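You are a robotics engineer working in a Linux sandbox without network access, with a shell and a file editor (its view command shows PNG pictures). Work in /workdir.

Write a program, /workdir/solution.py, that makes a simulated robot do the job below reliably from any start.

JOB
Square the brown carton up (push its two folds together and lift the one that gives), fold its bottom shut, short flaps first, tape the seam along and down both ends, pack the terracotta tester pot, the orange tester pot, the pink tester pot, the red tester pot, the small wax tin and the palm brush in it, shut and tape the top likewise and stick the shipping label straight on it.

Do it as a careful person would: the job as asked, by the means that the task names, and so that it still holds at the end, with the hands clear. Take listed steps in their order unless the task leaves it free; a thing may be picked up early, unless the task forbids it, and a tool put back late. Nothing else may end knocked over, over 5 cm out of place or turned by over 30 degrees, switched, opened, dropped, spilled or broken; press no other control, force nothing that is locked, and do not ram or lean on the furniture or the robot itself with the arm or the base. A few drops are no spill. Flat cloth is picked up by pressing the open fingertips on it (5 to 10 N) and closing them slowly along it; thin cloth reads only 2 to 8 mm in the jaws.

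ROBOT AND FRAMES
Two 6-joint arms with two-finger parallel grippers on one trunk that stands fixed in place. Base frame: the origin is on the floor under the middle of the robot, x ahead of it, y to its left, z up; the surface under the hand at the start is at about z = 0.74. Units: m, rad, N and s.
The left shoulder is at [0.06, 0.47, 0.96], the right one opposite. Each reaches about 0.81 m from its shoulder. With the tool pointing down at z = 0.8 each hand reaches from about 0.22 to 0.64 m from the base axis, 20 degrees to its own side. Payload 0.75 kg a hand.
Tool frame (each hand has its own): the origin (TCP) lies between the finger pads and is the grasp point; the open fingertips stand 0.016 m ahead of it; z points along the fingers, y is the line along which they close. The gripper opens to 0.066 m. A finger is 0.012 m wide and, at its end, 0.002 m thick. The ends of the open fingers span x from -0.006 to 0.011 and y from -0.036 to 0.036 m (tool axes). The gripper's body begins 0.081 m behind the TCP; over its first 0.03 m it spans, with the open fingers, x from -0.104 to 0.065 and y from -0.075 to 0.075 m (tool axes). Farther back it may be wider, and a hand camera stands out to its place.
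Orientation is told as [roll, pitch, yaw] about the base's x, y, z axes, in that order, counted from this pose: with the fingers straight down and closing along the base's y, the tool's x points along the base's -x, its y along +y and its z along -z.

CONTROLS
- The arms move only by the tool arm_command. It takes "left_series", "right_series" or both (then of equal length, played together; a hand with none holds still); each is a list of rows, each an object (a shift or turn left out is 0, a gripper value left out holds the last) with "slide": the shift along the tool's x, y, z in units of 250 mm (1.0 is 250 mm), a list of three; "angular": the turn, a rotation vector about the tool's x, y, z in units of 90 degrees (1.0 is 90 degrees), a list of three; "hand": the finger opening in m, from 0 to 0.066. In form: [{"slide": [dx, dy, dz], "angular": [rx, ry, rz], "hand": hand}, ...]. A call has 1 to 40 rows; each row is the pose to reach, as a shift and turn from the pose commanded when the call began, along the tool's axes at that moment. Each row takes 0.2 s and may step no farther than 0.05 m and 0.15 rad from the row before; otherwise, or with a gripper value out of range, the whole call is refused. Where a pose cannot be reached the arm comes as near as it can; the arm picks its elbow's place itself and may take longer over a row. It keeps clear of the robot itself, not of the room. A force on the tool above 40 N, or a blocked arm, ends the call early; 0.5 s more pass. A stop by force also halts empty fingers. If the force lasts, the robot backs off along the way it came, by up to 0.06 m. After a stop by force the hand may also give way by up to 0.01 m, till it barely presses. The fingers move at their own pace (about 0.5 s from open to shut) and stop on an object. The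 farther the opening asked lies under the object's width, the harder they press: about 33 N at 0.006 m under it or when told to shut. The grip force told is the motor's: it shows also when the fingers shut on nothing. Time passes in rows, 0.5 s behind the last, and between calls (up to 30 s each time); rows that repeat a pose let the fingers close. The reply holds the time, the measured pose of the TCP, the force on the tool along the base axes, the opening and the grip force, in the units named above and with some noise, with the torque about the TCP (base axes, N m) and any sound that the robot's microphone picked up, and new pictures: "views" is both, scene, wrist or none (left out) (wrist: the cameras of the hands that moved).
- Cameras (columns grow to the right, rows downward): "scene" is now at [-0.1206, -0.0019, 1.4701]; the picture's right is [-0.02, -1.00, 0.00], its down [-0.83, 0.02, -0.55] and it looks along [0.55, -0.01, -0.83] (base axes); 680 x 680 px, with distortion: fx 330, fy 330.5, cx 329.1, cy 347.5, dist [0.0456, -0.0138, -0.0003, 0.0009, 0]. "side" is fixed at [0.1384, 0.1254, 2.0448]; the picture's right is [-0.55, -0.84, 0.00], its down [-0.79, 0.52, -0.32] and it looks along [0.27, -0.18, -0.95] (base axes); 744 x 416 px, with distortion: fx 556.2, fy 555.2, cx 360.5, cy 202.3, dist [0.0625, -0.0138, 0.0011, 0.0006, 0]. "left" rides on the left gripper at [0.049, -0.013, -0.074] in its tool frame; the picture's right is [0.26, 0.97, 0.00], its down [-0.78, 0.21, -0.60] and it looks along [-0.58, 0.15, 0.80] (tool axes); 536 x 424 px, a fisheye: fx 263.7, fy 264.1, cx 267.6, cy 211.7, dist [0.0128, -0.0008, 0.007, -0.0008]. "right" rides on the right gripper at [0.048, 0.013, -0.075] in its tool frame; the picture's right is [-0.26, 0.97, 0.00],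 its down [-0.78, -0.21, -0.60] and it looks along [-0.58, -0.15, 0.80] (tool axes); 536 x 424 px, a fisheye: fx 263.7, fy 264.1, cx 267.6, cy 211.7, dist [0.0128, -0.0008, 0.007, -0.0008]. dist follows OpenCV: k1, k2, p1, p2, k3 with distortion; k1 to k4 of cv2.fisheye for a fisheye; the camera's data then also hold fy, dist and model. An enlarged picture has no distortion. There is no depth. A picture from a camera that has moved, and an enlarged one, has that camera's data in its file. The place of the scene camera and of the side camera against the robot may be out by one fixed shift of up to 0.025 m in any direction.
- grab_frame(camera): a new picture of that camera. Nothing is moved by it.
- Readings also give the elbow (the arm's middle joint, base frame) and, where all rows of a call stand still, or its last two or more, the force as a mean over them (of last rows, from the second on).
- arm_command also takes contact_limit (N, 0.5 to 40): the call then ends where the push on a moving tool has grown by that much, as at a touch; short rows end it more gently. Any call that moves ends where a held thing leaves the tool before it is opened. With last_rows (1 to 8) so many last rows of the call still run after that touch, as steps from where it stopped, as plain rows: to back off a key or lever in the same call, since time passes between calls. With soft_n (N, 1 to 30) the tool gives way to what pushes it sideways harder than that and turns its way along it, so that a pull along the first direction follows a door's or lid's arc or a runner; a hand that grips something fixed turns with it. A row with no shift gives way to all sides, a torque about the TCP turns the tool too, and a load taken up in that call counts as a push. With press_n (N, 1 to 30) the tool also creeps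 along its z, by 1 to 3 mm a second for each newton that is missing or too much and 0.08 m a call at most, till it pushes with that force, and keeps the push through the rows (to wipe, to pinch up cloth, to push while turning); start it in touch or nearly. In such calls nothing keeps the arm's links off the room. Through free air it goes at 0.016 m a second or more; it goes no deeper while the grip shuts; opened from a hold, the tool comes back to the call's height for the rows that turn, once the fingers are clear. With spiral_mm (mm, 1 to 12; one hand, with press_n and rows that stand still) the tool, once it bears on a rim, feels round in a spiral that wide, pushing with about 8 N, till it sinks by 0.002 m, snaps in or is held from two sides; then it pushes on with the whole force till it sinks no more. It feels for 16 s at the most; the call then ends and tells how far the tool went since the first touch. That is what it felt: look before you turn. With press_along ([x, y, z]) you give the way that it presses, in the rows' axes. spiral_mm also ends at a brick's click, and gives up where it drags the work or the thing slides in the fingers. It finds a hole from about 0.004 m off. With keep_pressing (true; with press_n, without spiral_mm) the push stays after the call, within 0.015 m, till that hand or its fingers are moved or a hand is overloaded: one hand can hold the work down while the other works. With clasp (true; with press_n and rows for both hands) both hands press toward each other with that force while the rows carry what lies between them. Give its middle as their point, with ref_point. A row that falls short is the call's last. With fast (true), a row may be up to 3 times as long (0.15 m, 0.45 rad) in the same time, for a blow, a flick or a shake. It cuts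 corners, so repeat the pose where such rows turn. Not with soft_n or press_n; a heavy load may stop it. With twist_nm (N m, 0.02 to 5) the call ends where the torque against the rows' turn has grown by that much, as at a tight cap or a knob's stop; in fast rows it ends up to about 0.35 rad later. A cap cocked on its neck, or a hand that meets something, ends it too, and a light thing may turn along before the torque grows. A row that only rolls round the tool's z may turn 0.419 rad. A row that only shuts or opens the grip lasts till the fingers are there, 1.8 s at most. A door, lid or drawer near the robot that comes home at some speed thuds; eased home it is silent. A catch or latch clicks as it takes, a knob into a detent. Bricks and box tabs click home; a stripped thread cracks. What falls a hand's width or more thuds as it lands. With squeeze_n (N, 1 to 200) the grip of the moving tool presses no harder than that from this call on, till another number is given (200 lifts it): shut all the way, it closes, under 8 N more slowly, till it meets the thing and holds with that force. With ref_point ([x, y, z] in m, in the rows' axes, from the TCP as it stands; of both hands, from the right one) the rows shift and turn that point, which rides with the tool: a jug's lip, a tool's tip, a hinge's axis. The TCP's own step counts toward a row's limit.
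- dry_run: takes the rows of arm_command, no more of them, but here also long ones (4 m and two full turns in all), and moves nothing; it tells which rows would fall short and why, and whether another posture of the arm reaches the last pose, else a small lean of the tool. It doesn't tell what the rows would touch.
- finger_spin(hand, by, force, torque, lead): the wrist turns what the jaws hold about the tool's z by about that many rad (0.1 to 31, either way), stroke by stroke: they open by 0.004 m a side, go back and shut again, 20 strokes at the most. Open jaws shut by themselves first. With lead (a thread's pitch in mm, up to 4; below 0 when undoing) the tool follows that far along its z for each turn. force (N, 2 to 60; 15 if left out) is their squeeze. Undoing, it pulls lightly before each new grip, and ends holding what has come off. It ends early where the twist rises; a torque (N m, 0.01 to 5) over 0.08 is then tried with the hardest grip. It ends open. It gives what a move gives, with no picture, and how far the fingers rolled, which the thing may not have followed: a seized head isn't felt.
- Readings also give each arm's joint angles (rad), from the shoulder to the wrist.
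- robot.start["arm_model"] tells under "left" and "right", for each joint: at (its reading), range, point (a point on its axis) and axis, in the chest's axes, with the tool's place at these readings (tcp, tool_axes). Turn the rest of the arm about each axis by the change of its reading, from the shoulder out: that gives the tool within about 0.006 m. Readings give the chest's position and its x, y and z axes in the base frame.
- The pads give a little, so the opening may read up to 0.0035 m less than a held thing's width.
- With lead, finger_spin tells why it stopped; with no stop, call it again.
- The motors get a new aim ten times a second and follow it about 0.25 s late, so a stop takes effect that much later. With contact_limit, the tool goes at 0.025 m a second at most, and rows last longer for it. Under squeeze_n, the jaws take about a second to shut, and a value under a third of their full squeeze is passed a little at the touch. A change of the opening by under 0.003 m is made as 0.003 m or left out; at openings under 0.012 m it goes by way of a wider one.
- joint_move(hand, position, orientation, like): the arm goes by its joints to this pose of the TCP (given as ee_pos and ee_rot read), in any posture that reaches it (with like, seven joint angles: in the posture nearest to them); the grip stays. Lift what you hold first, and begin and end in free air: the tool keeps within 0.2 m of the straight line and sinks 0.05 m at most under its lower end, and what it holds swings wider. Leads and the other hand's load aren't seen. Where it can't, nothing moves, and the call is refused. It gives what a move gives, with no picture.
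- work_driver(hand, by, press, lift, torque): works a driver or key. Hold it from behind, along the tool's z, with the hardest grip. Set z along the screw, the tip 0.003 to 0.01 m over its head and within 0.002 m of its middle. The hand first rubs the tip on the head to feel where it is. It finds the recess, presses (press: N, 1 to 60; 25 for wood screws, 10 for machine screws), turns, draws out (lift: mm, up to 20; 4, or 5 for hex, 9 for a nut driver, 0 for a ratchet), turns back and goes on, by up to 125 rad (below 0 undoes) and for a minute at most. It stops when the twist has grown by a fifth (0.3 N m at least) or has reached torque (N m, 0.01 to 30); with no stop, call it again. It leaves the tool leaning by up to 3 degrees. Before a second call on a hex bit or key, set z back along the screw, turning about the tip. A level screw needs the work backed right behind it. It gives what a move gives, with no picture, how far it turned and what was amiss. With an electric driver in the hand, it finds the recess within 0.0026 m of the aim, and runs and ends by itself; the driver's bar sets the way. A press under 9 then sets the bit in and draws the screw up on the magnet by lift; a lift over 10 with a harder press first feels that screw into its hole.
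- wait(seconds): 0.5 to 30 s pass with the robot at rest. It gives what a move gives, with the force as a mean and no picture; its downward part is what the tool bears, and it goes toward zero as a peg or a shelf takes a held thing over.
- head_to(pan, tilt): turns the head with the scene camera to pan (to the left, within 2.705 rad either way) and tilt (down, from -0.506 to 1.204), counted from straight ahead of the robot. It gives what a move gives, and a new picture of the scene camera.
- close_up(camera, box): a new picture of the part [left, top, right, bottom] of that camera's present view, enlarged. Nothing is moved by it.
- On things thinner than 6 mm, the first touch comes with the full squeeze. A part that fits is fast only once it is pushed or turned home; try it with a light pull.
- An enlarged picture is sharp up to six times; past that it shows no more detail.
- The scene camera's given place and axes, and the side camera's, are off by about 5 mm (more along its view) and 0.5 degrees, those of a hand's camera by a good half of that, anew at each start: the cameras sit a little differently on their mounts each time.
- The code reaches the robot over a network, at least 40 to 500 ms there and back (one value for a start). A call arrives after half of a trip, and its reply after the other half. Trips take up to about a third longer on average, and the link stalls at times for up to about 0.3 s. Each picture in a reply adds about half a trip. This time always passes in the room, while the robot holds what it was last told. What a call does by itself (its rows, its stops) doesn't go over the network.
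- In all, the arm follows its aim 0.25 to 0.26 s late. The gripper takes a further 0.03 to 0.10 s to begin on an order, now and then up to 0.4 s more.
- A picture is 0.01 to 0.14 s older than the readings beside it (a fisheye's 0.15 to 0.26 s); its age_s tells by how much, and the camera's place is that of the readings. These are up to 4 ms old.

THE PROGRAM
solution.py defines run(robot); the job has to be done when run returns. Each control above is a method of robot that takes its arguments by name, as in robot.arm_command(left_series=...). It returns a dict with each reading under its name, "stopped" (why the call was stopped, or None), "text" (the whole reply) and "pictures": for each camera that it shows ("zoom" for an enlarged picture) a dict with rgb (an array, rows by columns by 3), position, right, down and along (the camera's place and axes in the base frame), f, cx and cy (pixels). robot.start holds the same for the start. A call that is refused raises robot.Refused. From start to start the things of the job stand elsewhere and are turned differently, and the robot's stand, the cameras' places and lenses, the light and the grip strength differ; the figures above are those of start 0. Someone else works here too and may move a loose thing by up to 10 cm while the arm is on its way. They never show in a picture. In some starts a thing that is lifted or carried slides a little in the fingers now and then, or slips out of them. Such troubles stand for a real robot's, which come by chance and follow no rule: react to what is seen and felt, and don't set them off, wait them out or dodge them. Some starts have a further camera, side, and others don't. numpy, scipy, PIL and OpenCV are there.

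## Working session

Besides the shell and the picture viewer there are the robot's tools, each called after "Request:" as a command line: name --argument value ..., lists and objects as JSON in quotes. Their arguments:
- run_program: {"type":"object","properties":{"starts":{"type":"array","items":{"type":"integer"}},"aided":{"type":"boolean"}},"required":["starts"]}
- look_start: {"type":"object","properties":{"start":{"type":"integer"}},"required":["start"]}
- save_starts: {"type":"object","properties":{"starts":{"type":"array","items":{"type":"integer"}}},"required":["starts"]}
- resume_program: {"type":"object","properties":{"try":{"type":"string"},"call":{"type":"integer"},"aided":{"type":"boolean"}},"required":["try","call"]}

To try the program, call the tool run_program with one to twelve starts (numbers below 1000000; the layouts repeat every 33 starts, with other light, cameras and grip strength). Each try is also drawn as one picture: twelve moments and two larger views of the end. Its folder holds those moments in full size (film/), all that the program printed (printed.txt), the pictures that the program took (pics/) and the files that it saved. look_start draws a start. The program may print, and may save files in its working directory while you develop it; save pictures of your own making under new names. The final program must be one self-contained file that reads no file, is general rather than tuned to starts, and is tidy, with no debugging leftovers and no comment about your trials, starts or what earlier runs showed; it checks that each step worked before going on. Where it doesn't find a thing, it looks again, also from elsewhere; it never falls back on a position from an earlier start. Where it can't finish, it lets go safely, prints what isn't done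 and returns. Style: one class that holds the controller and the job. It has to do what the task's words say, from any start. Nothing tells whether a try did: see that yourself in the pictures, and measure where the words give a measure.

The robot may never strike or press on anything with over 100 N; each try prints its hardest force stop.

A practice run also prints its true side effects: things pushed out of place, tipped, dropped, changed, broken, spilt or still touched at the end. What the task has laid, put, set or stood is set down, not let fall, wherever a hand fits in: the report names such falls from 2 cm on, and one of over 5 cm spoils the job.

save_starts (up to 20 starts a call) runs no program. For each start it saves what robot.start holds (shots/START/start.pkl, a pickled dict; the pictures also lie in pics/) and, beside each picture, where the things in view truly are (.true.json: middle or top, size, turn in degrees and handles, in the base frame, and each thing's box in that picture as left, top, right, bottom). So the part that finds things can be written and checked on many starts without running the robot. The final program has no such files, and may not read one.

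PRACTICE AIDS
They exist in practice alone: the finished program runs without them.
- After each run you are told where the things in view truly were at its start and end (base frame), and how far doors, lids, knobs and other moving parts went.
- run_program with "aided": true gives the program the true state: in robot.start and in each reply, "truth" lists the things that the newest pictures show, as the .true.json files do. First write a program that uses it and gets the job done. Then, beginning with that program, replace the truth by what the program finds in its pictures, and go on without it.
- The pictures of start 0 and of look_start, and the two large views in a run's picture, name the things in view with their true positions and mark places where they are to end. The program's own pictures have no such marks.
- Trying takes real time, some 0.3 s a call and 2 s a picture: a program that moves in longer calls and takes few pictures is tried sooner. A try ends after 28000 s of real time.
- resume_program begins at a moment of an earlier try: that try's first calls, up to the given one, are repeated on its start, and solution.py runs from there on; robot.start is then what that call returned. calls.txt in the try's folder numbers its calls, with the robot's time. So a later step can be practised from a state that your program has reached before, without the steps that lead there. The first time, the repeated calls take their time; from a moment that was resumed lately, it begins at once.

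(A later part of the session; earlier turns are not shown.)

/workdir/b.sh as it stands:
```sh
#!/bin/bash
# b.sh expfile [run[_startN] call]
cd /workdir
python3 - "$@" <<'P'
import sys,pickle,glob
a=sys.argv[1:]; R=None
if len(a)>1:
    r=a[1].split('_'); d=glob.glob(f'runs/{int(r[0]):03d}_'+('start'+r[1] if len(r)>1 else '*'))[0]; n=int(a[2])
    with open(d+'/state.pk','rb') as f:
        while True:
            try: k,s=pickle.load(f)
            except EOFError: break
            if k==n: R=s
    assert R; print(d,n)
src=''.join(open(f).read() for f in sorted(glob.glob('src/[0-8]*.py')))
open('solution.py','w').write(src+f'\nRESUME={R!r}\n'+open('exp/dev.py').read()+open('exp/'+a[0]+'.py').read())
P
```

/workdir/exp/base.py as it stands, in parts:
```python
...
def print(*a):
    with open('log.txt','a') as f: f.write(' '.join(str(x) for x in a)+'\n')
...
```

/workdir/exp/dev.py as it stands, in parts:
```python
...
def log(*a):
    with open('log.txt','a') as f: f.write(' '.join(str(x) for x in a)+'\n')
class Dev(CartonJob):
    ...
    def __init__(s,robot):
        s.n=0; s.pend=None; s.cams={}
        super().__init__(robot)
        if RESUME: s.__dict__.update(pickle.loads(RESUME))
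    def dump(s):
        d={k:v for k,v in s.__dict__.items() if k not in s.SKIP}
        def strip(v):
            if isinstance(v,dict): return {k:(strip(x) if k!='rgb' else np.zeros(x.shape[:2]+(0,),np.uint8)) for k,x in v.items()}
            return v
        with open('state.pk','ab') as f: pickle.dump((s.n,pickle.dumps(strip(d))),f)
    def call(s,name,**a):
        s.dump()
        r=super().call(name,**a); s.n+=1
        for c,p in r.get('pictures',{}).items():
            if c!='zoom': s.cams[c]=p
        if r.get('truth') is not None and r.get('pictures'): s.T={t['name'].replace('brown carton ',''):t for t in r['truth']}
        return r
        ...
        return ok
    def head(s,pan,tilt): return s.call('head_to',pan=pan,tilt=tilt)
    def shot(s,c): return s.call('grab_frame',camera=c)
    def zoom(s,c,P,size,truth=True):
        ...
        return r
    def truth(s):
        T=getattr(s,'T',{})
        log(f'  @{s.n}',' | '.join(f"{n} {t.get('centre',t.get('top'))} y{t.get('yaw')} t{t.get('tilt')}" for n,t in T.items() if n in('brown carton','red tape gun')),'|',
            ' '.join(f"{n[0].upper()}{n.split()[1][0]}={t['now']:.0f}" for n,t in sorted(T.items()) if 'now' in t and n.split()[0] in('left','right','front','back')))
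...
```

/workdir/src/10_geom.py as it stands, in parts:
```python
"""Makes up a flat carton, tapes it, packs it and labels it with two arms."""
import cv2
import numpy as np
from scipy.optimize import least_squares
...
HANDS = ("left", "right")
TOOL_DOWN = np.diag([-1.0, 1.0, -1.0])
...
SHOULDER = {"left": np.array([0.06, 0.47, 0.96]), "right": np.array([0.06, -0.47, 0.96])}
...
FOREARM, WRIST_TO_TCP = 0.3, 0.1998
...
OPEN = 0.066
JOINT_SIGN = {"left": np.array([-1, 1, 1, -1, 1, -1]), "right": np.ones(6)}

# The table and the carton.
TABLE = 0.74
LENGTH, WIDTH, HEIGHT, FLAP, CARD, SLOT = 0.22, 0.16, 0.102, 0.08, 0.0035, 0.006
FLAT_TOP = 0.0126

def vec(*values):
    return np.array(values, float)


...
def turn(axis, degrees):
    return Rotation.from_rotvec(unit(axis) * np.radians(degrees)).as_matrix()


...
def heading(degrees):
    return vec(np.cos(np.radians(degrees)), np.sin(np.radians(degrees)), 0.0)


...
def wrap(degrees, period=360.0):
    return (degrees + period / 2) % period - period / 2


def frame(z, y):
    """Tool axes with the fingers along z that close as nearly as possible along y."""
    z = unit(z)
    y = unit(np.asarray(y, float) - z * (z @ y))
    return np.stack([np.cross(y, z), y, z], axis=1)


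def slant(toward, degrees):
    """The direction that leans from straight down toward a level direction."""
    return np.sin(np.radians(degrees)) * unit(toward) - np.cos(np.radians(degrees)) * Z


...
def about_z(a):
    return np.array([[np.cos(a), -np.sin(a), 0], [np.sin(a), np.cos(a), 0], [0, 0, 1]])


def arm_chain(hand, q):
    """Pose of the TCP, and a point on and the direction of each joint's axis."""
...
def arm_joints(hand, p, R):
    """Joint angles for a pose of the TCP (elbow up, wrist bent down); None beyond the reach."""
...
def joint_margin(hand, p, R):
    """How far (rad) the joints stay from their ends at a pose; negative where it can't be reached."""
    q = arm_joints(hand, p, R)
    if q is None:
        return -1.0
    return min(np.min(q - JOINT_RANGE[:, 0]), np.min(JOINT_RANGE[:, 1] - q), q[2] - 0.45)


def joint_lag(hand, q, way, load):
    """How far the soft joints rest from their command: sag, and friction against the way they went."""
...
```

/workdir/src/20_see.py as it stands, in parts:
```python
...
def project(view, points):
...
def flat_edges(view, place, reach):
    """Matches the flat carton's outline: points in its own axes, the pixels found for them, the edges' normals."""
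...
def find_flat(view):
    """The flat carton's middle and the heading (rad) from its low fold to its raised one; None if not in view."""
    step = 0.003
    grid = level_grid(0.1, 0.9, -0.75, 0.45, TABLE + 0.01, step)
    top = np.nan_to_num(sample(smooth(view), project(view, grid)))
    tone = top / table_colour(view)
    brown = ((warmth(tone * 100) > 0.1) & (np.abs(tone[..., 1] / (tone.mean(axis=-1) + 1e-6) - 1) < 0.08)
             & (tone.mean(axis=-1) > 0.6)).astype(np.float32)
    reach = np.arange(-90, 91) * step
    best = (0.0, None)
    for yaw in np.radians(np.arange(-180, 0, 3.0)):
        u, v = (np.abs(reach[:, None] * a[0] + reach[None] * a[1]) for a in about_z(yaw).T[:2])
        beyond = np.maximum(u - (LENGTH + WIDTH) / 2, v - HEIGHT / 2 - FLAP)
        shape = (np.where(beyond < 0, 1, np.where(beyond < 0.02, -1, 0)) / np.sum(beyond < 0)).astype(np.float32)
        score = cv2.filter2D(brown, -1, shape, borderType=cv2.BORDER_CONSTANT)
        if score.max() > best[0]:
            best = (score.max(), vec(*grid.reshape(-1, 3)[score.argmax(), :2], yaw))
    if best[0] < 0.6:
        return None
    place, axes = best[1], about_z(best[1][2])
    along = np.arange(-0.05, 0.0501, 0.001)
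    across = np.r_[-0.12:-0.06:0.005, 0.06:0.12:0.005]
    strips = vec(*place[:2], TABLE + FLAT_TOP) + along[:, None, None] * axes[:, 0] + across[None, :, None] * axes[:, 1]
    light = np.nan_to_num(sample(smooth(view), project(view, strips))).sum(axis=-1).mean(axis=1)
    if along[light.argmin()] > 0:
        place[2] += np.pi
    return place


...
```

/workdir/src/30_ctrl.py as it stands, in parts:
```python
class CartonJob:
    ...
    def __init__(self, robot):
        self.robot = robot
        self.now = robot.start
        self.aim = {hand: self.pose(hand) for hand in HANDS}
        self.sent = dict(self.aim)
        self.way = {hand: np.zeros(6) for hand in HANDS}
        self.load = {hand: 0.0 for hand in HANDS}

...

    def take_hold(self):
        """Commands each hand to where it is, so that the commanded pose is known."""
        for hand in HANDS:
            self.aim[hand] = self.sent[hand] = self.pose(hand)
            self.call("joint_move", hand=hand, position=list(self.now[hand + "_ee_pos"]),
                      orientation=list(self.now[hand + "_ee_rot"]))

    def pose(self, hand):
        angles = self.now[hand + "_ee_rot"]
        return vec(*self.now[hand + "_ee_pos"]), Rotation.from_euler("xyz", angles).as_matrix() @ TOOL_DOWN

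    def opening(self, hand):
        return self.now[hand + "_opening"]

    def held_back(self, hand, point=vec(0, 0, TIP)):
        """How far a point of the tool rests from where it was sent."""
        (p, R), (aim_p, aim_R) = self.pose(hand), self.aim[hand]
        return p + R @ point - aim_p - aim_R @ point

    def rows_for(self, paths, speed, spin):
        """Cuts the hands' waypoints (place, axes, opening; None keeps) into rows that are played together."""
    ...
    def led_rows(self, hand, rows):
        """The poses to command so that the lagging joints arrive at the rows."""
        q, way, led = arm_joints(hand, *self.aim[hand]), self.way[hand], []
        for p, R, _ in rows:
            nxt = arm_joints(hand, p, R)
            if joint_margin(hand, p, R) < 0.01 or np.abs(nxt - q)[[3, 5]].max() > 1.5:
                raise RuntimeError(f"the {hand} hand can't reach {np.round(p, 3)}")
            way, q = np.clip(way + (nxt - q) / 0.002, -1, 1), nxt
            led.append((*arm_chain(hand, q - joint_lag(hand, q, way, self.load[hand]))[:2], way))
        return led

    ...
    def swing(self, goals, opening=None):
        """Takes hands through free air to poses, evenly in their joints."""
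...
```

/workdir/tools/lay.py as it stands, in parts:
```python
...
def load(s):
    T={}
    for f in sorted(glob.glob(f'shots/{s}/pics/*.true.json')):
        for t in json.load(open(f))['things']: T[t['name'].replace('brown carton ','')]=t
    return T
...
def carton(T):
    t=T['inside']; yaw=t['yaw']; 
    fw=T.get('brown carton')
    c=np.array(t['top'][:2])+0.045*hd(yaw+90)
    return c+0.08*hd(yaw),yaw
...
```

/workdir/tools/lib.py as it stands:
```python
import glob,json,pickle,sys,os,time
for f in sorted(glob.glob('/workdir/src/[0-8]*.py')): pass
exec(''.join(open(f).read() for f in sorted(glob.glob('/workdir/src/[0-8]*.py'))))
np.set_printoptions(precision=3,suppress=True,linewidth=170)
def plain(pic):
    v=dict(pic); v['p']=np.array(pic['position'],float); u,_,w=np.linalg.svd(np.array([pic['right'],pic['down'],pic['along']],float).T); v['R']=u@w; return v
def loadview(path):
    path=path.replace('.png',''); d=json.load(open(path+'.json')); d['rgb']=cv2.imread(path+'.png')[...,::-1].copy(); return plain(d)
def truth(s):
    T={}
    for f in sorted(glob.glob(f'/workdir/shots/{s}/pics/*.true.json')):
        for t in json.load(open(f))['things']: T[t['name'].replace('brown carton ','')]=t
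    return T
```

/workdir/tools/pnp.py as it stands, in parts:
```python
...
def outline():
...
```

```bash
cd /workdir && python3 - <<'P'
s=open('src/20_see.py').read()
s=s.replace('''    if along[light.argmin()] > 0:
        place[2] += np.pi
''','''    dip = cv2.blur(light[None], (25, 1))[0] - cv2.blur(light[None], (5, 1))[0]
    if dip[along > 0.02].max() > dip[along < -0.02].max():
        place[2] += np.pi
''')
s+='''

def misplacement(hand, q, offsets):
    """The turn and shift that take what rides on a hand from where it is read to where it is."""
    (p, R), (true_p, true_R) = arm_chain(hand, q)[:2], arm_chain(hand, q + offsets)[:2]
    return true_R @ R.T, true_p - true_R @ R.T @ p


def set_place(view, offsets, mounts):
    """Gives a view its camera's true place, from the joints' offsets and the cameras' seats on their mounts."""
    camera = view["camera"]
    u, _, v = np.linalg.svd(np.array([view["right"], view["down"], view["along"]]).T)
    p, R = np.array(view["position"]) + u @ v @ mounts[camera][:3], u @ v
    if camera in HANDS:
        twist, shift = misplacement(camera, view["q"], offsets[camera])
        p, R = twist @ p + shift, twist @ R
    view["p"], view["R"] = p, R @ Rotation.from_rotvec(mounts[camera][3:]).as_matrix()
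    return view


def calibrate(views, place):
    """Fits the flat carton's place, the joints' offsets and the cameras' seats to the carton's outline."""
    seat, joints = [0.003] * 3 + [0.006] * 3, [0.04, 0.01, 0.015, 0.07, 0.05, 0.06]
    spread = np.array([0.03, 0.03, 0.05] + joints * 2 + seat * 2 + [0.02] * 3 + [0.009] * 3)

    def unpack(x):
        return place + x[:3], dict(zip(HANDS, x[3:15].reshape(2, 6))), dict(zip(HANDS + ("scene",), x[15:].reshape(3, 6)))

    def misses(x):
        at, offsets, mounts = unpack(x)
        out = []
        for view, (own, found, normals) in zip(views, matches):
            uv = project(set_place(view, offsets, mounts), vec(at[0], at[1], TABLE) + own @ about_z(at[2]).T)
            out.append(np.einsum("ij,ij->i", uv - found, normals))
        return np.concatenate(out + [2 * x / spread])

    x = np.zeros(len(spread))
    for reach in (50, 35, 18, 8, 4):
        at, offsets, mounts = unpack(x)
        matches = [flat_edges(set_place(view, offsets, mounts), at, reach) for view in views]
        fit = least_squares(misses, x, loss="soft_l1" if reach > 20 else "cauchy", f_scale=reach / 6,
                            x_scale=spread, max_nfev=12)
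        x = fit.x
    close = np.split(np.abs(misses(x)) < 1.5, np.cumsum([len(match[0]) for match in matches]))[:-1]
    return (*unpack(x), [int(part.sum()) for part in close])
'''
open('src/20_see.py','w').write(s)

s=open('src/30_ctrl.py').read()
s=s.replace('''        self.aim = {hand: self.pose(hand) for hand in HANDS}
        self.sent = dict(self.aim)
''','''        self.offsets = {hand: np.zeros(6) for hand in HANDS}
        self.mounts = {camera: np.zeros(6) for camera in HANDS + ("scene",)}
        self.aim = {hand: self.pose(hand) for hand in HANDS}
        self.sent = dict(self.aim)
''')
a=s.index('    def take_hold'); b=s.index('    def opening')
s=s[:a]+'''    def take_hold(self):
        """Commands each hand to where it is, so that the commanded pose is known."""
        for hand in HANDS:
            self.aim[hand], self.sent[hand] = self.pose(hand), self.read_pose(hand)
            self.call("joint_move", hand=hand, position=list(self.now[hand + "_ee_pos"]),
                      orientation=list(self.now[hand + "_ee_rot"]))

    def joints(self, hand):
        return np.delete(self.now[hand + "_joint angles"], 2) * JOINT_SIGN[hand]

    def read_pose(self, hand):
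        angles = self.now[hand + "_ee_rot"]
        return vec(*self.now[hand + "_ee_pos"]), Rotation.from_euler("xyz", angles).as_matrix() @ TOOL_DOWN

    def pose(self, hand):
        """Where the TCP truly is."""
        (p, R), (twist, shift) = self.read_pose(hand), misplacement(hand, self.joints(hand), self.offsets[hand])
        return twist @ p + shift, twist @ R

'''+s[b:]
s=s.replace('''            led.append((*arm_chain(hand, q - joint_lag(hand, q, way, self.load[hand]))[:2], way))''',
'''            ask = q - self.offsets[hand] - joint_lag(hand, q, way, self.load[hand])
            led.append((*arm_chain(hand, ask)[:2], way))''')
s=s.replace('''                    self.aim[hand] = self.sent[hand] = self.pose(hand)
''','''                    self.aim[hand], self.sent[hand] = self.pose(hand), self.read_pose(hand)
''')
open('src/30_ctrl.py','w').write(s)
P
cat > src/40_look.py <<'E'

    # ------------------------------------------------------------------ looking

    def view_of(self, camera, picture):
        view = dict(picture, camera=camera, q=self.joints(camera) if camera in HANDS else None)
        return set_place(view, self.offsets, self.mounts)

    def look(self, camera):
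        return self.view_of(camera, self.call("grab_frame", camera=camera)["pictures"][camera])

    def look_close(self, point, size):
        """An enlarged scene picture, about size wide at the point."""
        lens = set_place(self.lens, self.offsets, self.mounts)
        middle, half = project(lens, point), lens["f"] * size / 2 / ((point - lens["p"]) @ lens["R"][:, 2])
        box = np.clip(np.r_[middle - half, middle + half], 0, lens["rgb"].shape[0]).astype(int)
        return self.view_of("scene", self.call("close_up", camera="scene", box=box.tolist())["pictures"]["zoom"])

    def turn_head(self, pan, tilt):
        self.lens = self.view_of("scene", self.call("head_to", pan=pan, tilt=tilt)["pictures"]["scene"])
        return self.lens

    def park(self, *hands):
        self.swing({hand: PARKED[hand] for hand in hands or HANDS}, OPEN)

    def survey_poses(self, hand, middle, count):
        """Poses, as unlike each other as can be, from which the hand's camera sees the flat carton."""
        found = []
        for toward, tilt, roll in itertools.product(range(0, 360, 20), (5, 20, 35, 50), range(0, 360, 20)):
            sight = slant(heading(toward), tilt)
            R = frame(sight, heading(roll)) @ turn(Y, 14)
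            p = middle - 0.36 * sight - R @ HAND_CAMERA
            wrist = p - WRIST_TO_TCP * R[:, 2]
            if p[2] > 0.88 and 0.25 < p[0] < 0.56 and 0.18 < wrist[0] < 0.56 and joint_margin(hand, p, R) > 0.25:
                q = arm_joints(hand, p, R)
                if abs(q[3]) < 1.3 and abs(q[5]) < 2.2 and abs(wrist[1] + SHOULDER[hand][1]) > 0.3:
                    found.append((q * [2, 2, 2, 1, 1.5, 0.7], (p, R)))
        spots = np.array([spot for spot, _ in found])
        chosen = [int(np.linalg.norm(spots - spots.mean(axis=0), axis=1).argmin())]
        while len(chosen) < count:
            chosen.append(int(np.linalg.norm(spots[:, None] - spots[chosen], axis=2).min(axis=1).argmax()))
        return [found[k][1] for k in sorted(chosen, key=lambda k: spots[k][5])]

    def survey(self):
        """Finds the flat carton and calibrates the arms and the cameras on it."""
        self.park()
        for pan, tilt in ((HEAD_PAN, HEAD_TILT), (0.2, 1.0), (-0.6, 0.9)):
            place = find_flat(self.turn_head(pan, tilt))
            if place is not None:
                break
        else:
            raise RuntimeError("the flat carton is not to be seen")
        if pan != HEAD_PAN:
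            self.turn_head(HEAD_PAN, HEAD_TILT)
        middle = vec(place[0], place[1], TABLE)
        views = [self.look_close(middle, 0.5)]
        for hand in HANDS:
            for goal in self.survey_poses(hand, middle, 6):
                self.swing({hand: goal})
                views.append(self.look(hand))
            self.park(hand)
        self.flat, offsets, self.mounts, counts = calibrate(views, place)
        for hand in HANDS:
            q = arm_joints(hand, *self.aim[hand]) + offsets[hand] - self.offsets[hand]
            self.aim[hand], self.offsets[hand] = arm_chain(hand, q)[:2], offsets[hand]
        return views, counts
E
python3 - <<'P'
s=open('/workdir/src/10_geom.py').read()
s=s.replace('import cv2\n','import itertools\n\nimport cv2\n')
s=s.replace('''
# The table and''','''HAND_CAMERA = np.array([0.049, 0.0, -0.074])
PARKED = {"left": (np.array([0.3, 0.42, 1.0]), TOOL_DOWN), "right": (np.array([0.28, -0.52, 1.0]), TOOL_DOWN)}
HEAD_PAN, HEAD_TILT = -0.2, 0.9

# The table and''')
open('/workdir/src/10_geom.py','w').write(s)
s=open('/workdir/exp/dev.py').read()
a=s.index('    def head(s'); b=s.index('    def truth(s)')
s=s[:a]+'''    def zoom(s,P,size):
        v=s.look_close(np.array(P,float),size); s.truth(); return v
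'''+s[b:]
s=s.replace("{k:(strip(x) if k!='rgb' else np.zeros(x.shape[:2]+(0,),np.uint8)) for k,x in v.items()}","{k:(strip(x) if k!='rgb' else np.zeros(x.shape[:2]+(0,),np.uint8)) for k,x in v.items() if k!='smooth'}")
s=s.replace("s.pend=None; s.cams={}","s.T={}").replace('''        for c,p in r.get('pictures',{}).items():
            if c!='zoom': s.cams[c]=p
''','')
open('/workdir/exp/dev.py','w').write(s)
P
cat > exp/e13.py <<'E'
def script(b):
    b.take_hold(); b.quiet=True
    views,counts=b.survey()
    pickle.dump([{k:x for k,x in v.items() if k!='smooth'} for v in views],open('cal.pk','wb'))
    b.zoom([*b.flat[:2],0.74],0.55)
    t=b.T['brown carton'] if 'brown carton' in b.T else None
    i=b.T['inside']; c=np.array(i['top'])+0.045*heading(i['yaw']+90)+0.08*heading(i['yaw'])
    log('flat',b.flat[:2],np.degrees(b.flat[2]),'err',np.round((b.flat[:2]-c[:2])*1000,1),round(wrap(np.degrees(b.flat[2])-i['yaw']),1),counts)
    for k,v in b.offsets.items(): log('off',k,np.round(v*1000,1))
    for k,v in b.mounts.items(): log('mount',k,np.round(v*1000,1))
    log('time',b.now['time_s'],b.n)
E
./b.sh e13; cat > l.sh <<'E'
#!/bin/bash
# l.sh [width] [tail]: logs of the newest run
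cd /workdir; n=$(ls runs | tail -1 | cut -c1-3)
for d in runs/${n}_*; do echo "== $d"; cut -c1-${1:-190} $d/log.txt | tail -${2:-200}; done
E
```

```text
(no output)
```

Request:
run_program --starts '[22,11]' --aided true

```text
start 22: the program ran to its end; ended at 103 s after 35 calls; force stops 0; side effects: none; picture: runs/016_start22/film.png
truly, at the start (base frame, m): brown carton middle [0.48, -0.005, 0.742], turned -90.0 degrees; terracotta tester pot middle [0.656, 0.117, 0.766], turned 44.0 degrees; brown carton inside top [0.435, -0.005, 0.823], turned -90.0 degrees; orange tester pot middle [0.316, 0.181, 0.766], turned 121.0 degrees; pink tester pot middle [0.449, 0.139, 0.766], turned -119.0 degrees; red tester pot middle [0.467, 0.268, 0.766], turned -69.0 degrees; small wax tin middle [0.548, 0.328, 0.754], turned -126.0 degrees; palm brush middle [0.35, 0.31, 0.771], turned 65.0 degrees; shipping label middle [0.64, 0.225, 0.815], turned -90.0 degrees; brown carton left bottom flap middle [0.393, 0.025, 0.748], turned to 0.0 degrees (shut 90.0, open 0.0); brown carton front bottom flap middle [0.389, -0.005, 0.742], turned to 0.0 degrees (shut 90.0, open 0.0); brown carton left wall middle [0.48, 0.025, 0.748], turned to 2.0 degrees (shut 90.0, open 0.0); brown carton back bottom flap middle [0.389, -0.165, 0.751], turned to 0.0 degrees (shut 90.0, open 0.0); brown carton back wall middle [0.48, -0.165, 0.751], turned to 178.0 degrees (shut 90.0, open 0.0); brown carton left top flap middle [0.567, 0.025, 0.748], turned to 0.0 degrees (shut 90.0, open 0.0); brown carton front top flap middle [0.571, -0.005, 0.742], turned to 0.0 degrees (shut 90.0, open 0.0)
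truly, at the end (base frame, m): brown carton middle [0.48, -0.005, 0.742], turned -90.0 degrees; terracotta tester pot middle [0.656, 0.117, 0.766], turned 44.0 degrees; brown carton inside top [0.435, -0.005, 0.823], turned -90.0 degrees; orange tester pot middle [0.316, 0.181, 0.766], turned 121.0 degrees; pink tester pot middle [0.449, 0.139, 0.766], turned -119.0 degrees; red tester pot middle [0.467, 0.268, 0.766], turned -69.0 degrees; small wax tin middle [0.548, 0.328, 0.754], turned -126.0 degrees; palm brush middle [0.35, 0.31, 0.771], turned 65.0 degrees; shipping label middle [0.64, 0.225, 0.815], turned -90.0 degrees; spindle middle [0.415, -0.665, 0.808], turned -90.0 degrees; spindle middle [0.415, -0.725, 0.808], turned -90.0 degrees; red tape gun middle [0.514, -0.416, 0.769], turned 10.0 degrees; cracked spindle middle [0.57, -0.753, 0.818], turned -90.0 degrees; brown carton right bottom flap middle [0.393, -0.195, 0.745], turned to -0.0 degrees (shut 90.0, open 0.0); brown carton back bottom flap middle [0.389, -0.165, 0.751], turned to 0.0 degrees (shut 90.0, open 0.0); spindle middle [0.57, -0.803, 0.818], turned -90.0 degrees
truly, parts that move: brown carton left bottom flap turns from 90 (shut) to 0 (open) degrees: 0 at the start, 0 to 0 on the way, 0 at the end; brown carton front bottom flap turns from 90 (shut) to 0 (open) degrees: 0 at the start, 0 to 0 on the way, 0 at the end; brown carton left wall turns from 90 (shut) to 0 (open) degrees: 2 at the start, 2 to 2 on the way, 2 at the end; brown carton back bottom flap turns from 90 (shut) to 0 (open) degrees: 0 at the start, 0 to 0 on the way, 0 at the end; brown carton back wall turns from 90 (shut) to 0 (open) degrees: 178 at the start, 178 to 178 on the way, 178 at the end; brown carton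 left top flap turns from 90 (shut) to 0 (open) degrees: 0 at the start, 0 to 0 on the way, 0 at the end; brown carton front top flap turns from 90 (shut) to 0 (open) degrees: 0 at the start, 0 to 0 on the way, 0 at the end; brown carton right bottom flap turns from 90 (shut) to 0 (open) degrees: -0 at the start, -0 to -0 on the way, -0 at the end

start 11: the program ran to its end; ended at 108 s after 34 calls; force stops 0; side effects: none; picture: runs/016_start11/film.png
truly, at the start (base frame, m): brown carton middle [0.43, -0.155, 0.742], turned -90.0 degrees; terracotta tester pot middle [0.287, 0.023, 0.766], turned -173.0 degrees; brown carton inside top [0.385, -0.155, 0.823], turned -90.0 degrees; orange tester pot middle [0.375, 0.084, 0.766], turned -106.0 degrees; pink tester pot middle [0.312, 0.179, 0.766], turned -93.0 degrees; red tester pot middle [0.478, 0.029, 0.766], turned -67.0 degrees; small wax tin middle [0.36, 0.007, 0.754], turned -111.0 degrees; palm brush middle [0.536, 0.181, 0.771], turned 161.0 degrees; shipping label middle [0.59, 0.075, 0.815], turned -90.0 degrees; brown carton left wall middle [0.43, -0.125, 0.748], turned to 2.0 degrees (shut 90.0, open 0.0); brown carton left bottom flap middle [0.343, -0.125, 0.748], turned to 0.0 degrees (shut 90.0, open 0.0); brown carton front bottom flap middle [0.339, -0.155, 0.742], turned to 0.0 degrees (shut 90.0, open 0.0); brown carton back wall middle [0.43, -0.315, 0.751], turned to 178.0 degrees (shut 90.0, open 0.0); brown carton back bottom flap middle [0.339, -0.315, 0.751], turned to 0.0 degrees (shut 90.0, open 0.0); brown carton left top flap middle [0.517, -0.125, 0.748], turned to 0.0 degrees (shut 90.0, open 0.0); brown carton front top flap middle [0.521,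 -0.155, 0.742], turned to 0.0 degrees (shut 90.0, open 0.0)
truly, at the end (base frame, m): brown carton middle [0.43, -0.155, 0.742], turned -90.0 degrees; terracotta tester pot middle [0.287, 0.023, 0.766], turned -173.0 degrees; brown carton inside top [0.385, -0.155, 0.823], turned -90.0 degrees; orange tester pot middle [0.375, 0.084, 0.766], turned -106.0 degrees; pink tester pot middle [0.312, 0.179, 0.766], turned -93.0 degrees; red tester pot middle [0.478, 0.029, 0.766], turned -67.0 degrees; small wax tin middle [0.36, 0.007, 0.754], turned -111.0 degrees; palm brush middle [0.536, 0.181, 0.771], turned 161.0 degrees; shipping label middle [0.59, 0.075, 0.815], turned -90.0 degrees; red tape gun middle [0.464, -0.566, 0.769], turned 10.0 degrees; brown carton right bottom flap middle [0.343, -0.345, 0.745], turned to -0.0 degrees (shut 90.0, open 0.0); brown carton back bottom flap middle [0.339, -0.315, 0.751], turned to 0.0 degrees (shut 90.0, open 0.0); brown carton back wall middle [0.43, -0.315, 0.751], turned to 178.0 degrees (shut 90.0, open 0.0); spindle middle [0.365, -0.815, 0.808], turned -90.0 degrees; brown carton back top flap middle [0.521, -0.315, 0.751], turned to 0.0 degrees (shut 90.0, open 0.0); spindle middle [0.365, -0.875, 0.808], turned -90.0 degrees
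truly, parts that move: brown carton left wall turns from 90 (shut) to 0 (open) degrees: 2 at the start, 2 to 2 on the way, 2 at the end; brown carton left bottom flap turns from 90 (shut) to 0 (open) degrees: 0 at the start, 0 to 0 on the way, 0 at the end; brown carton front bottom flap turns from 90 (shut) to 0 (open) degrees: 0 at the start, 0 to 0 on the way, 0 at the end; brown carton back wall turns from 90 (shut) to 0 (open) degrees: 178 at the start, 178 to 178 on the way, 178 at the end; brown carton back bottom flap turns from 90 (shut) to 0 (open) degrees: 0 at the start, 0 to 0 on the way, 0 at the end; brown carton left top flap turns from 90 (shut) to 0 (open) degrees: 0 at the start, 0 to 0 on the way, 0 at the end; brown carton front top flap turns from 90 (shut) to 0 (open) degrees: 0 at the start, 0 to 0 on the way, 0 at the end; brown carton back top flap turns from 90 (shut) to 0 (open) degrees: 0 at the start, 0 to 0 on the way, 0 at the end
```

```bash
cd /workdir && ./l.sh
```

```text
== runs/016_start11
  @34 brown carton [0.43, -0.155, 0.742] y-90.0 t0 | red tape gun [0.464, -0.566, 0.769] y10.0 t0 | Bb=0 Bt=0 Bw=178 Rb=-0
flat [ 0.428 -0.237] -90.16341092232578 err [-2.5 -2.3] -0.2 [122, 163, 109, 164, 93, 142, 113, 97, 147, 150, 177, 112, 140]
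off left [-13.3  11.4 -15.4  20.9   5.7  -7.7]
off right [-5.9  3.9 -2.2  1.4 19.4 34.6]
mount left [-0.9  0.5 -1.5  1.3  2.1  1.2]
mount right [ 3.1 -1.9  2.4  0.3  0.4 14.2]
mount scene [-13.1   4.9 -21.    3.3  10.9  -0.8]
time 104.4 34
== runs/016_start22
  @35 brown carton [0.48, -0.005, 0.742] y-90.0 t0 | red tape gun [0.514, -0.416, 0.769] y10.0 t0 | Bb=0 Rb=-0
flat [ 0.48  -0.085] -90.51222699387887 err [0.4 0.2] -0.5 [121, 167, 81, 147, 92, 135, 92, 127, 77, 76, 154, 168, 169]
off left [  1.1  42.  -35.4 -18.2 -14.3  34.5]
off right [-47.2  -3.1  -4.8 109.   28.  -40.2]
mount left [-0.4  8.9 -5.4 -0.9  6.8  0.5]
mount right [ 2.5  0.5  2.7 -4.7  7.5  0.3]
mount scene [ -9.2 -19.4   3.1  -1.4   6.7  -0.8]
time 99.3 35
```

```bash
cd /workdir && cat > tools/cal2.py <<'E'
exec(open('/workdir/tools/lib.py').read())
def refviews(st):
    rec=pickle.load(open(f'runs/015_start{st}/cal.pk','rb'))[0]
    return [dict(pic,camera=h,q=np.delete(now[h+'_joint angles'],2)*JOINT_SIGN[h]) for h,pic,now,_ in rec]
def workposes(hand):
    Q=[]
    for x in(0.32,0.45,0.55):
        for y in(-0.25,-0.1,0.05,0.2):
            for t in(0,35):
                for r in(0,90):
                    p=vec(x,y,0.78); d=p-SHOULDER[hand]; d[2]=0; R=frame(slant(d,t),heading(90+r))
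                    if joint_margin(hand,p,R)>0.1: Q.append(arm_joints(hand,p,R))
    return Q
def cmp(a,b):
    o=[]
    for h in HANDS:
        d=np.array([arm_chain(h,q+a[h])[0]-arm_chain(h,q+b[h])[0] for q in workposes(h)])*1000; o.append(f'{h[0]} mean{np.round(d.mean(0),1)} max {np.linalg.norm(d,axis=1).max():.1f}')
    return ' | '.join(o)
E
python3 - <<'E'
exec(open('/workdir/tools/cal2.py').read())
# residual by edge class with the true carton place, all views of start 22
V=refviews(22)+pickle.load(open('runs/016_start22/cal.pk','rb'))
at,off,mo,cnt=calibrate(V,vec(0.48,-0.085,-np.pi/2)); print(at,off,mo)
rows=[]
for v in V:
    set_place(v,off,mo); own,f,n=flat_edges(v,at,4); P=vec(*at[:2],TABLE)+own@about_z(at[2]).T
    r=((f-project(v,P))*n).sum(1)
    out=np.where(np.abs(own[:,1:2])>0.125,np.c_[0*r,np.sign(own[:,1]),0*r],np.c_[np.sign(own[:,0]),0*r,0*r])@about_z(at[2]).T
    k=((project(v,P+0.001*out)-project(v,P))*n).sum(1); kz=((project(v,P+0.001*Z)-project(v,P))*n).sum(1)
    rows+=[(*o,a,b,c,v['camera']=='scene') for o,a,b,c in zip(own,r,k,kz)]
R=np.array(rows); R=R[np.abs(R[:,3])<2.5]
for name,m in dict(longL=(abs(R[:,1])>.125)&(R[:,0]<-0.04),longR=(abs(R[:,1])>.125)&(R[:,0]>-0.03)).items():
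  for s in(-1,1):
    mm=m&(np.sign(R[:,1])==s); c=np.linalg.lstsq(np.c_[R[mm,4],R[mm,5],np.ones(mm.sum())],R[mm,3],rcond=None)[0]; print(name,s,mm.sum(),'out,z,px',c,'mean',R[mm,3].mean().round(2))
for s in(-1,1):
  for fl in(0,1):
    for z in np.unique(R[(abs(R[:,1])<.125)&(np.sign(R[:,0])==s),2]):
      mm=(abs(R[:,1])<.125)&(np.sign(R[:,0])==s)&((abs(R[:,1])>0.05)==fl)&(R[:,2]==z)
      if mm.sum()>10: c=np.linalg.lstsq(R[mm,4:6],R[mm,3],rcond=None)[0]; print('end',s,'flap',fl,z,mm.sum(),c,R[mm,3].mean().round(2))
E
```

```text
[ 0.481 -0.086 -1.581] {'left': array([ 0.002,  0.007, -0.005, -0.016, -0.019,  0.037]), 'right': array([-0.048,  0.001, -0.007,  0.11 ,  0.028, -0.039])} {'left': array([ 0.001,  0.002,  0.004, -0.001,  0.002,  0.001]), 'right': array([ 0.001,  0.001,  0.001, -0.008,  0.01 ,  0.   ]), 'scene': array([-0.01 , -0.02 ,  0.004, -0.001,  0.008, -0.   ])}
longL -1 364 out,z,px [ 0.23  -0.887  0.232] mean 0.2
longL 1 548 out,z,px [-1.139  1.195  0.572] mean 0.38
longR -1 608 out,z,px [ 1.36  -2.255 -0.328] mean 0.22
longR 1 865 out,z,px [ 0.764 -0.657 -0.063] mean 0.12
end -1 flap 0 0.0 87 [0.312 0.387] 0.19
end -1 flap 0 0.007 240 [ 0.651 -0.5  ] 0.27
end -1 flap 1 0.0 162 [-0.32   1.244] -0.71
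end -1 flap 1 0.007 388 [ 0.095 -0.7  ] -0.16
end 1 flap 0 0.0056 163 [1.291 1.87 ] 0.71
end 1 flap 0 0.0126 328 [ 0.822 -1.729] -0.13
end 1 flap 1 0.0056 246 [0.051 2.02 ] -0.47
end 1 flap 1 0.0126 466 [-0.193 -0.626] -0.32
```

```bash
cd /workdir && sed -i 's/^FLAT_TOP = 0.0126/FLAT_TOP = 0.0122/; s/0.08, 0.0035, 0.006$/0.08, 0.0034, 0.0074/' src/10_geom.py && sed -i 's/\[2 \* x \/ spread\]/[PRIOR_WEIGHT * x \/ spread]/' src/20_see.py && python3 - <<'E'
import re
s=open('/workdir/src/20_see.py').read()
s=s.replace('''        return np.concatenate(out + [PRIOR_WEIGHT * x / spread])
''','''        return np.concatenate(out)

    def cost(x):
        miss = misses(x) / tolerance
        return np.r_[np.sign(miss) * tolerance * np.sqrt(np.log1p(miss ** 2)), PRIOR_WEIGHT * x / spread]
''')
s=s.replace('''        fit = least_squares(misses, x, loss="soft_l1" if reach > 20 else "cauchy", f_scale=reach / 6,
                            x_scale=spread, max_nfev=12)
        x = fit.x
''','''        tolerance = reach / (2 if reach > 20 else 5)
        x = least_squares(cost, x, x_scale=spread, max_nfev=12).x
''')
open('/workdir/src/20_see.py','w').write(s)
E
python3 - <<'E'
exec(open('/workdir/tools/cal2.py').read())
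V6=pickle.load(open('runs/016_start22/cal.pk','rb')); V=refviews(22)+V6
PRIOR_WEIGHT=2
at,off,mo,cnt=calibrate(V,vec(0.48,-0.085,-np.pi/2)); print(at,off,mo)
V11=pickle.load(open('runs/016_start11/cal.pk','rb'))
for PRIOR_WEIGHT in(1,2,4,8):
    t0=time.time(); a,o,m,c=calibrate(V6,vec(0.46,-0.08,-1.6)); print(PRIOR_WEIGHT,a,cmp(o,off),time.time()-t0)
    a,o,m,c=calibrate(V11,vec(0.43,-0.23,-1.6)); print('     ',a,o,)
D=[]
for v in V6[1:]:
    set_place(v,off,mo); own,f,n=flat_edges(v,at,4); im=v['rgb'][...,::-1].copy()
    for u in f: cv2.circle(im,(int(u[0]),int(u[1])),1,(0,255,0),-1)
    for s in(-1,1):
        tp,tR=arm_chain(v['camera'],v['q']+off[v['camera']])[:2]
        for x in(-0.005,0.005):
            u=project(v,tp+tR@vec(x,s*0.033,0.016)); cv2.drawMarker(im,(int(u[0]),int(u[1])),(0,0,255),0,8,1)
    D.append(im)
cv2.imwrite('tmp/m.png',np.vstack([np.hstack(D[0:3]),np.hstack(D[6:9])]))
E
```

```text
[ 0.48  -0.086 -1.58 ] {'left': array([ 0.001,  0.007, -0.003, -0.017, -0.02 ,  0.036]), 'right': array([-0.048,  0.003, -0.008,  0.11 ,  0.028, -0.045])} {'left': array([ 0.001,  0.002,  0.004, -0.001,  0.003,  0.003]), 'right': array([ 0.001,  0.001,  0.   , -0.007,  0.007,  0.004]), 'scene': array([-0.006, -0.017,  0.006,  0.001,  0.005, -0.   ])}
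1 [ 0.479 -0.084 -1.577] l mean[ 0.4 -0.5 -6.2] max 7.4 | r mean[-1.   1.3  1.5] max 2.8 2.9963152408599854
      [ 0.427 -0.236 -1.573] {'left': array([-0.013,  0.012, -0.015,  0.021,  0.006, -0.009]), 'right': array([-0.004,  0.002, -0.001,  0.002,  0.019,  0.047])}
2 [ 0.48  -0.084 -1.577] l mean[-0.1  0.2 -3.3] max 4.0 | r mean[-0.7  0.9  1.4] max 2.3 2.9763619899749756
      [ 0.427 -0.236 -1.572] {'left': array([-0.013,  0.01 , -0.013,  0.021,  0.005, -0.009]), 'right': array([-0.004,  0.002, -0.001,  0.002,  0.019,  0.046])}
4 [ 0.479 -0.084 -1.577] l mean[-0.9  0.6 -1.5] max 2.0 | r mean[-1.   1.   1.2] max 2.3 3.3269357681274414
      [ 0.427 -0.237 -1.571] {'left': array([-0.013,  0.007, -0.009,  0.021,  0.003, -0.009]), 'right': array([-0.005,  0.003, -0.001,  0.002,  0.019,  0.044])}
8 [ 0.477 -0.085 -1.576] l mean[-2.3 -0.  -0.7] max 2.7 | r mean[-2.1  1.2  0.6] max 3.1 3.2213497161865234
      [ 0.427 -0.237 -1.57 ] {'left': array([-0.014,  0.004, -0.005,  0.021,  0.001, -0.01 ]), 'right': array([-0.005,  0.003,  0.001,  0.002,  0.018,  0.042])}
```

View /workdir/tmp/m.png

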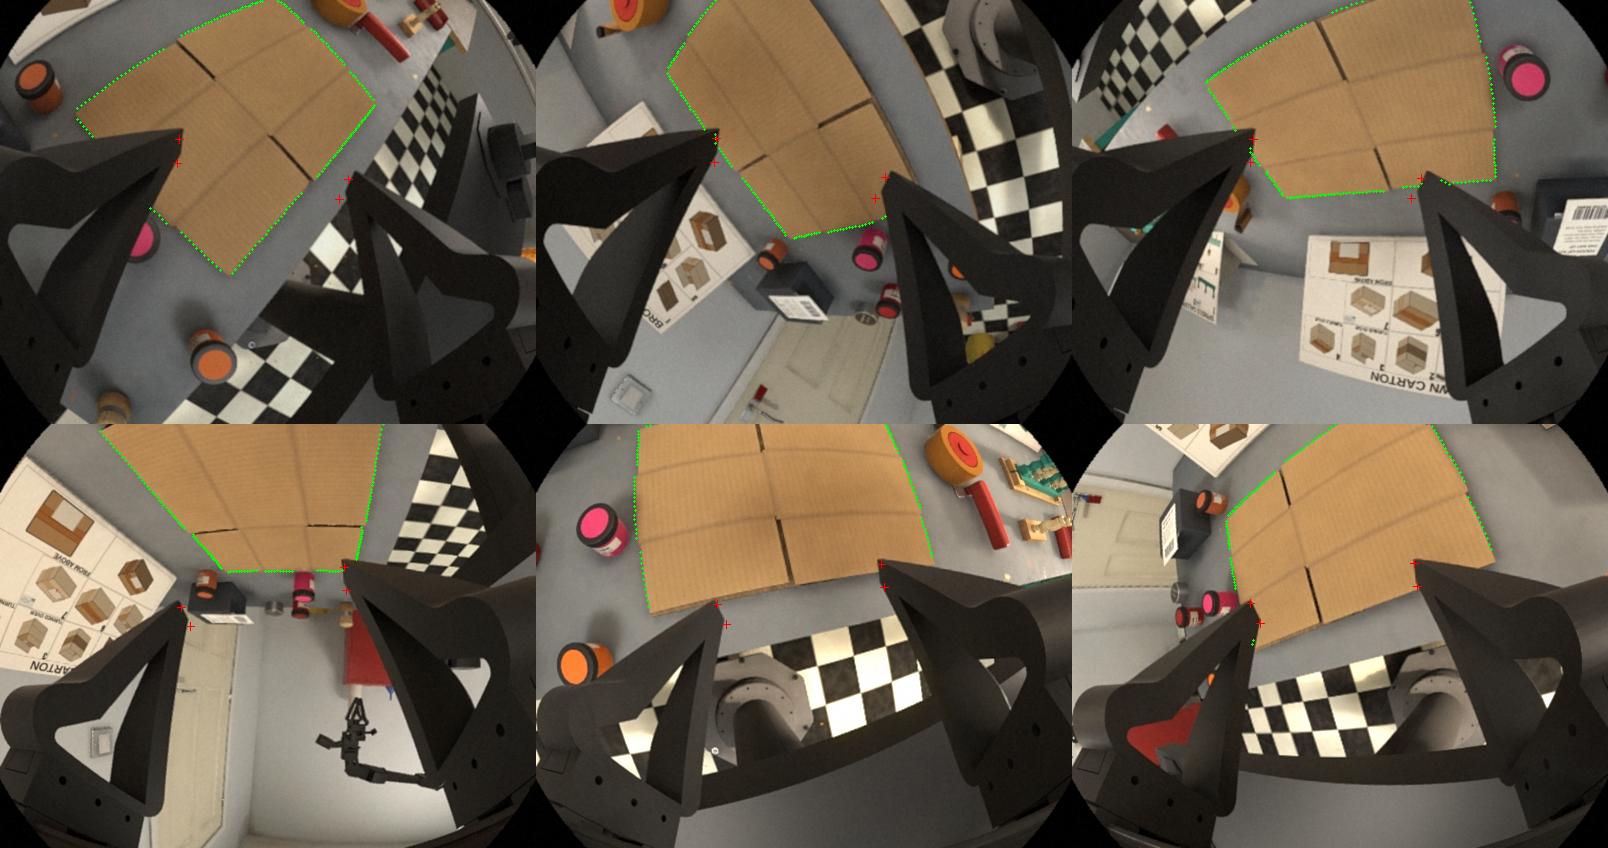

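```bash
cd /workdir && python3 - <<'E'
exec(open('/workdir/tools/lib.py').read())
acc={h:[] for h in HANDS}
for s in range(23):
    st=pickle.load(open(f'shots/{s}/start.pkl','rb')); o=[]
    for h in HANDS:
        v=plain(st['pictures'][h]); p=vec(*st[h+'_ee_pos']); R=Rotation.from_euler('xyz',st[h+'_ee_rot']).as_matrix()@TOOL_DOWN
        o.append((np.round(R.T@(v['p']-p)*1000,1),np.round(R.T@v['R'][:,2],3),v['f'],v['cx'])); acc[h].append(v['rgb'])
    if s<6: print(s,o)
D=[]
for h in HANDS:
    for k in range(0,8):
        im=acc[h][k][100:240,140:400][...,::-1]; D.append(cv2.resize((255*(im/255.)**0.6).astype(np.uint8),None,fx=1.5,fy=1.5))
cv2.imwrite('tmp/m.png',np.vstack([np.hstack(D[i:i+4]) for i in range(0,16,4)]))
E
```

```text
0 [(array([ 49.3, -12.6, -73.6]), array([-0.577,  0.155,  0.802]), 263.7, 267.6), (array([ 48.2,  13.1, -73. ]), array([-0.578, -0.152,  0.802]), 263.7, 267.6)]
1 [(array([ 47.7, -12.6, -74.6]), array([-0.577,  0.152,  0.802]), 263.7, 267.6), (array([ 48.3,  12.6, -73.1]), array([-0.576, -0.153,  0.803]), 263.7, 267.6)]
2 [(array([ 48.1, -12.9, -74.2]), array([-0.577,  0.153,  0.802]), 263.7, 267.6), (array([ 47.9,  13. , -73.8]), array([-0.575, -0.153,  0.804]), 263.7, 267.6)]
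3 [(array([ 48.4, -13. , -74.5]), array([-0.578,  0.153,  0.802]), 263.7, 267.6), (array([ 48.2,  12.5, -73.7]), array([-0.577, -0.153,  0.802]), 263.7, 267.6)]
4 [(array([ 48.4, -13.1, -74.7]), array([-0.576,  0.152,  0.803]), 263.7, 267.6), (array([ 48.2,  12.9, -73.1]), array([-0.575, -0.155,  0.803]), 263.7, 267.6)]
5 [(array([ 48.7, -12.4, -74.5]), array([-0.575,  0.153,  0.803]), 263.7, 267.6), (array([ 48.2,  12.9, -73.1]), array([-0.576, -0.152,  0.803]), 263.7, 267.6)]
```

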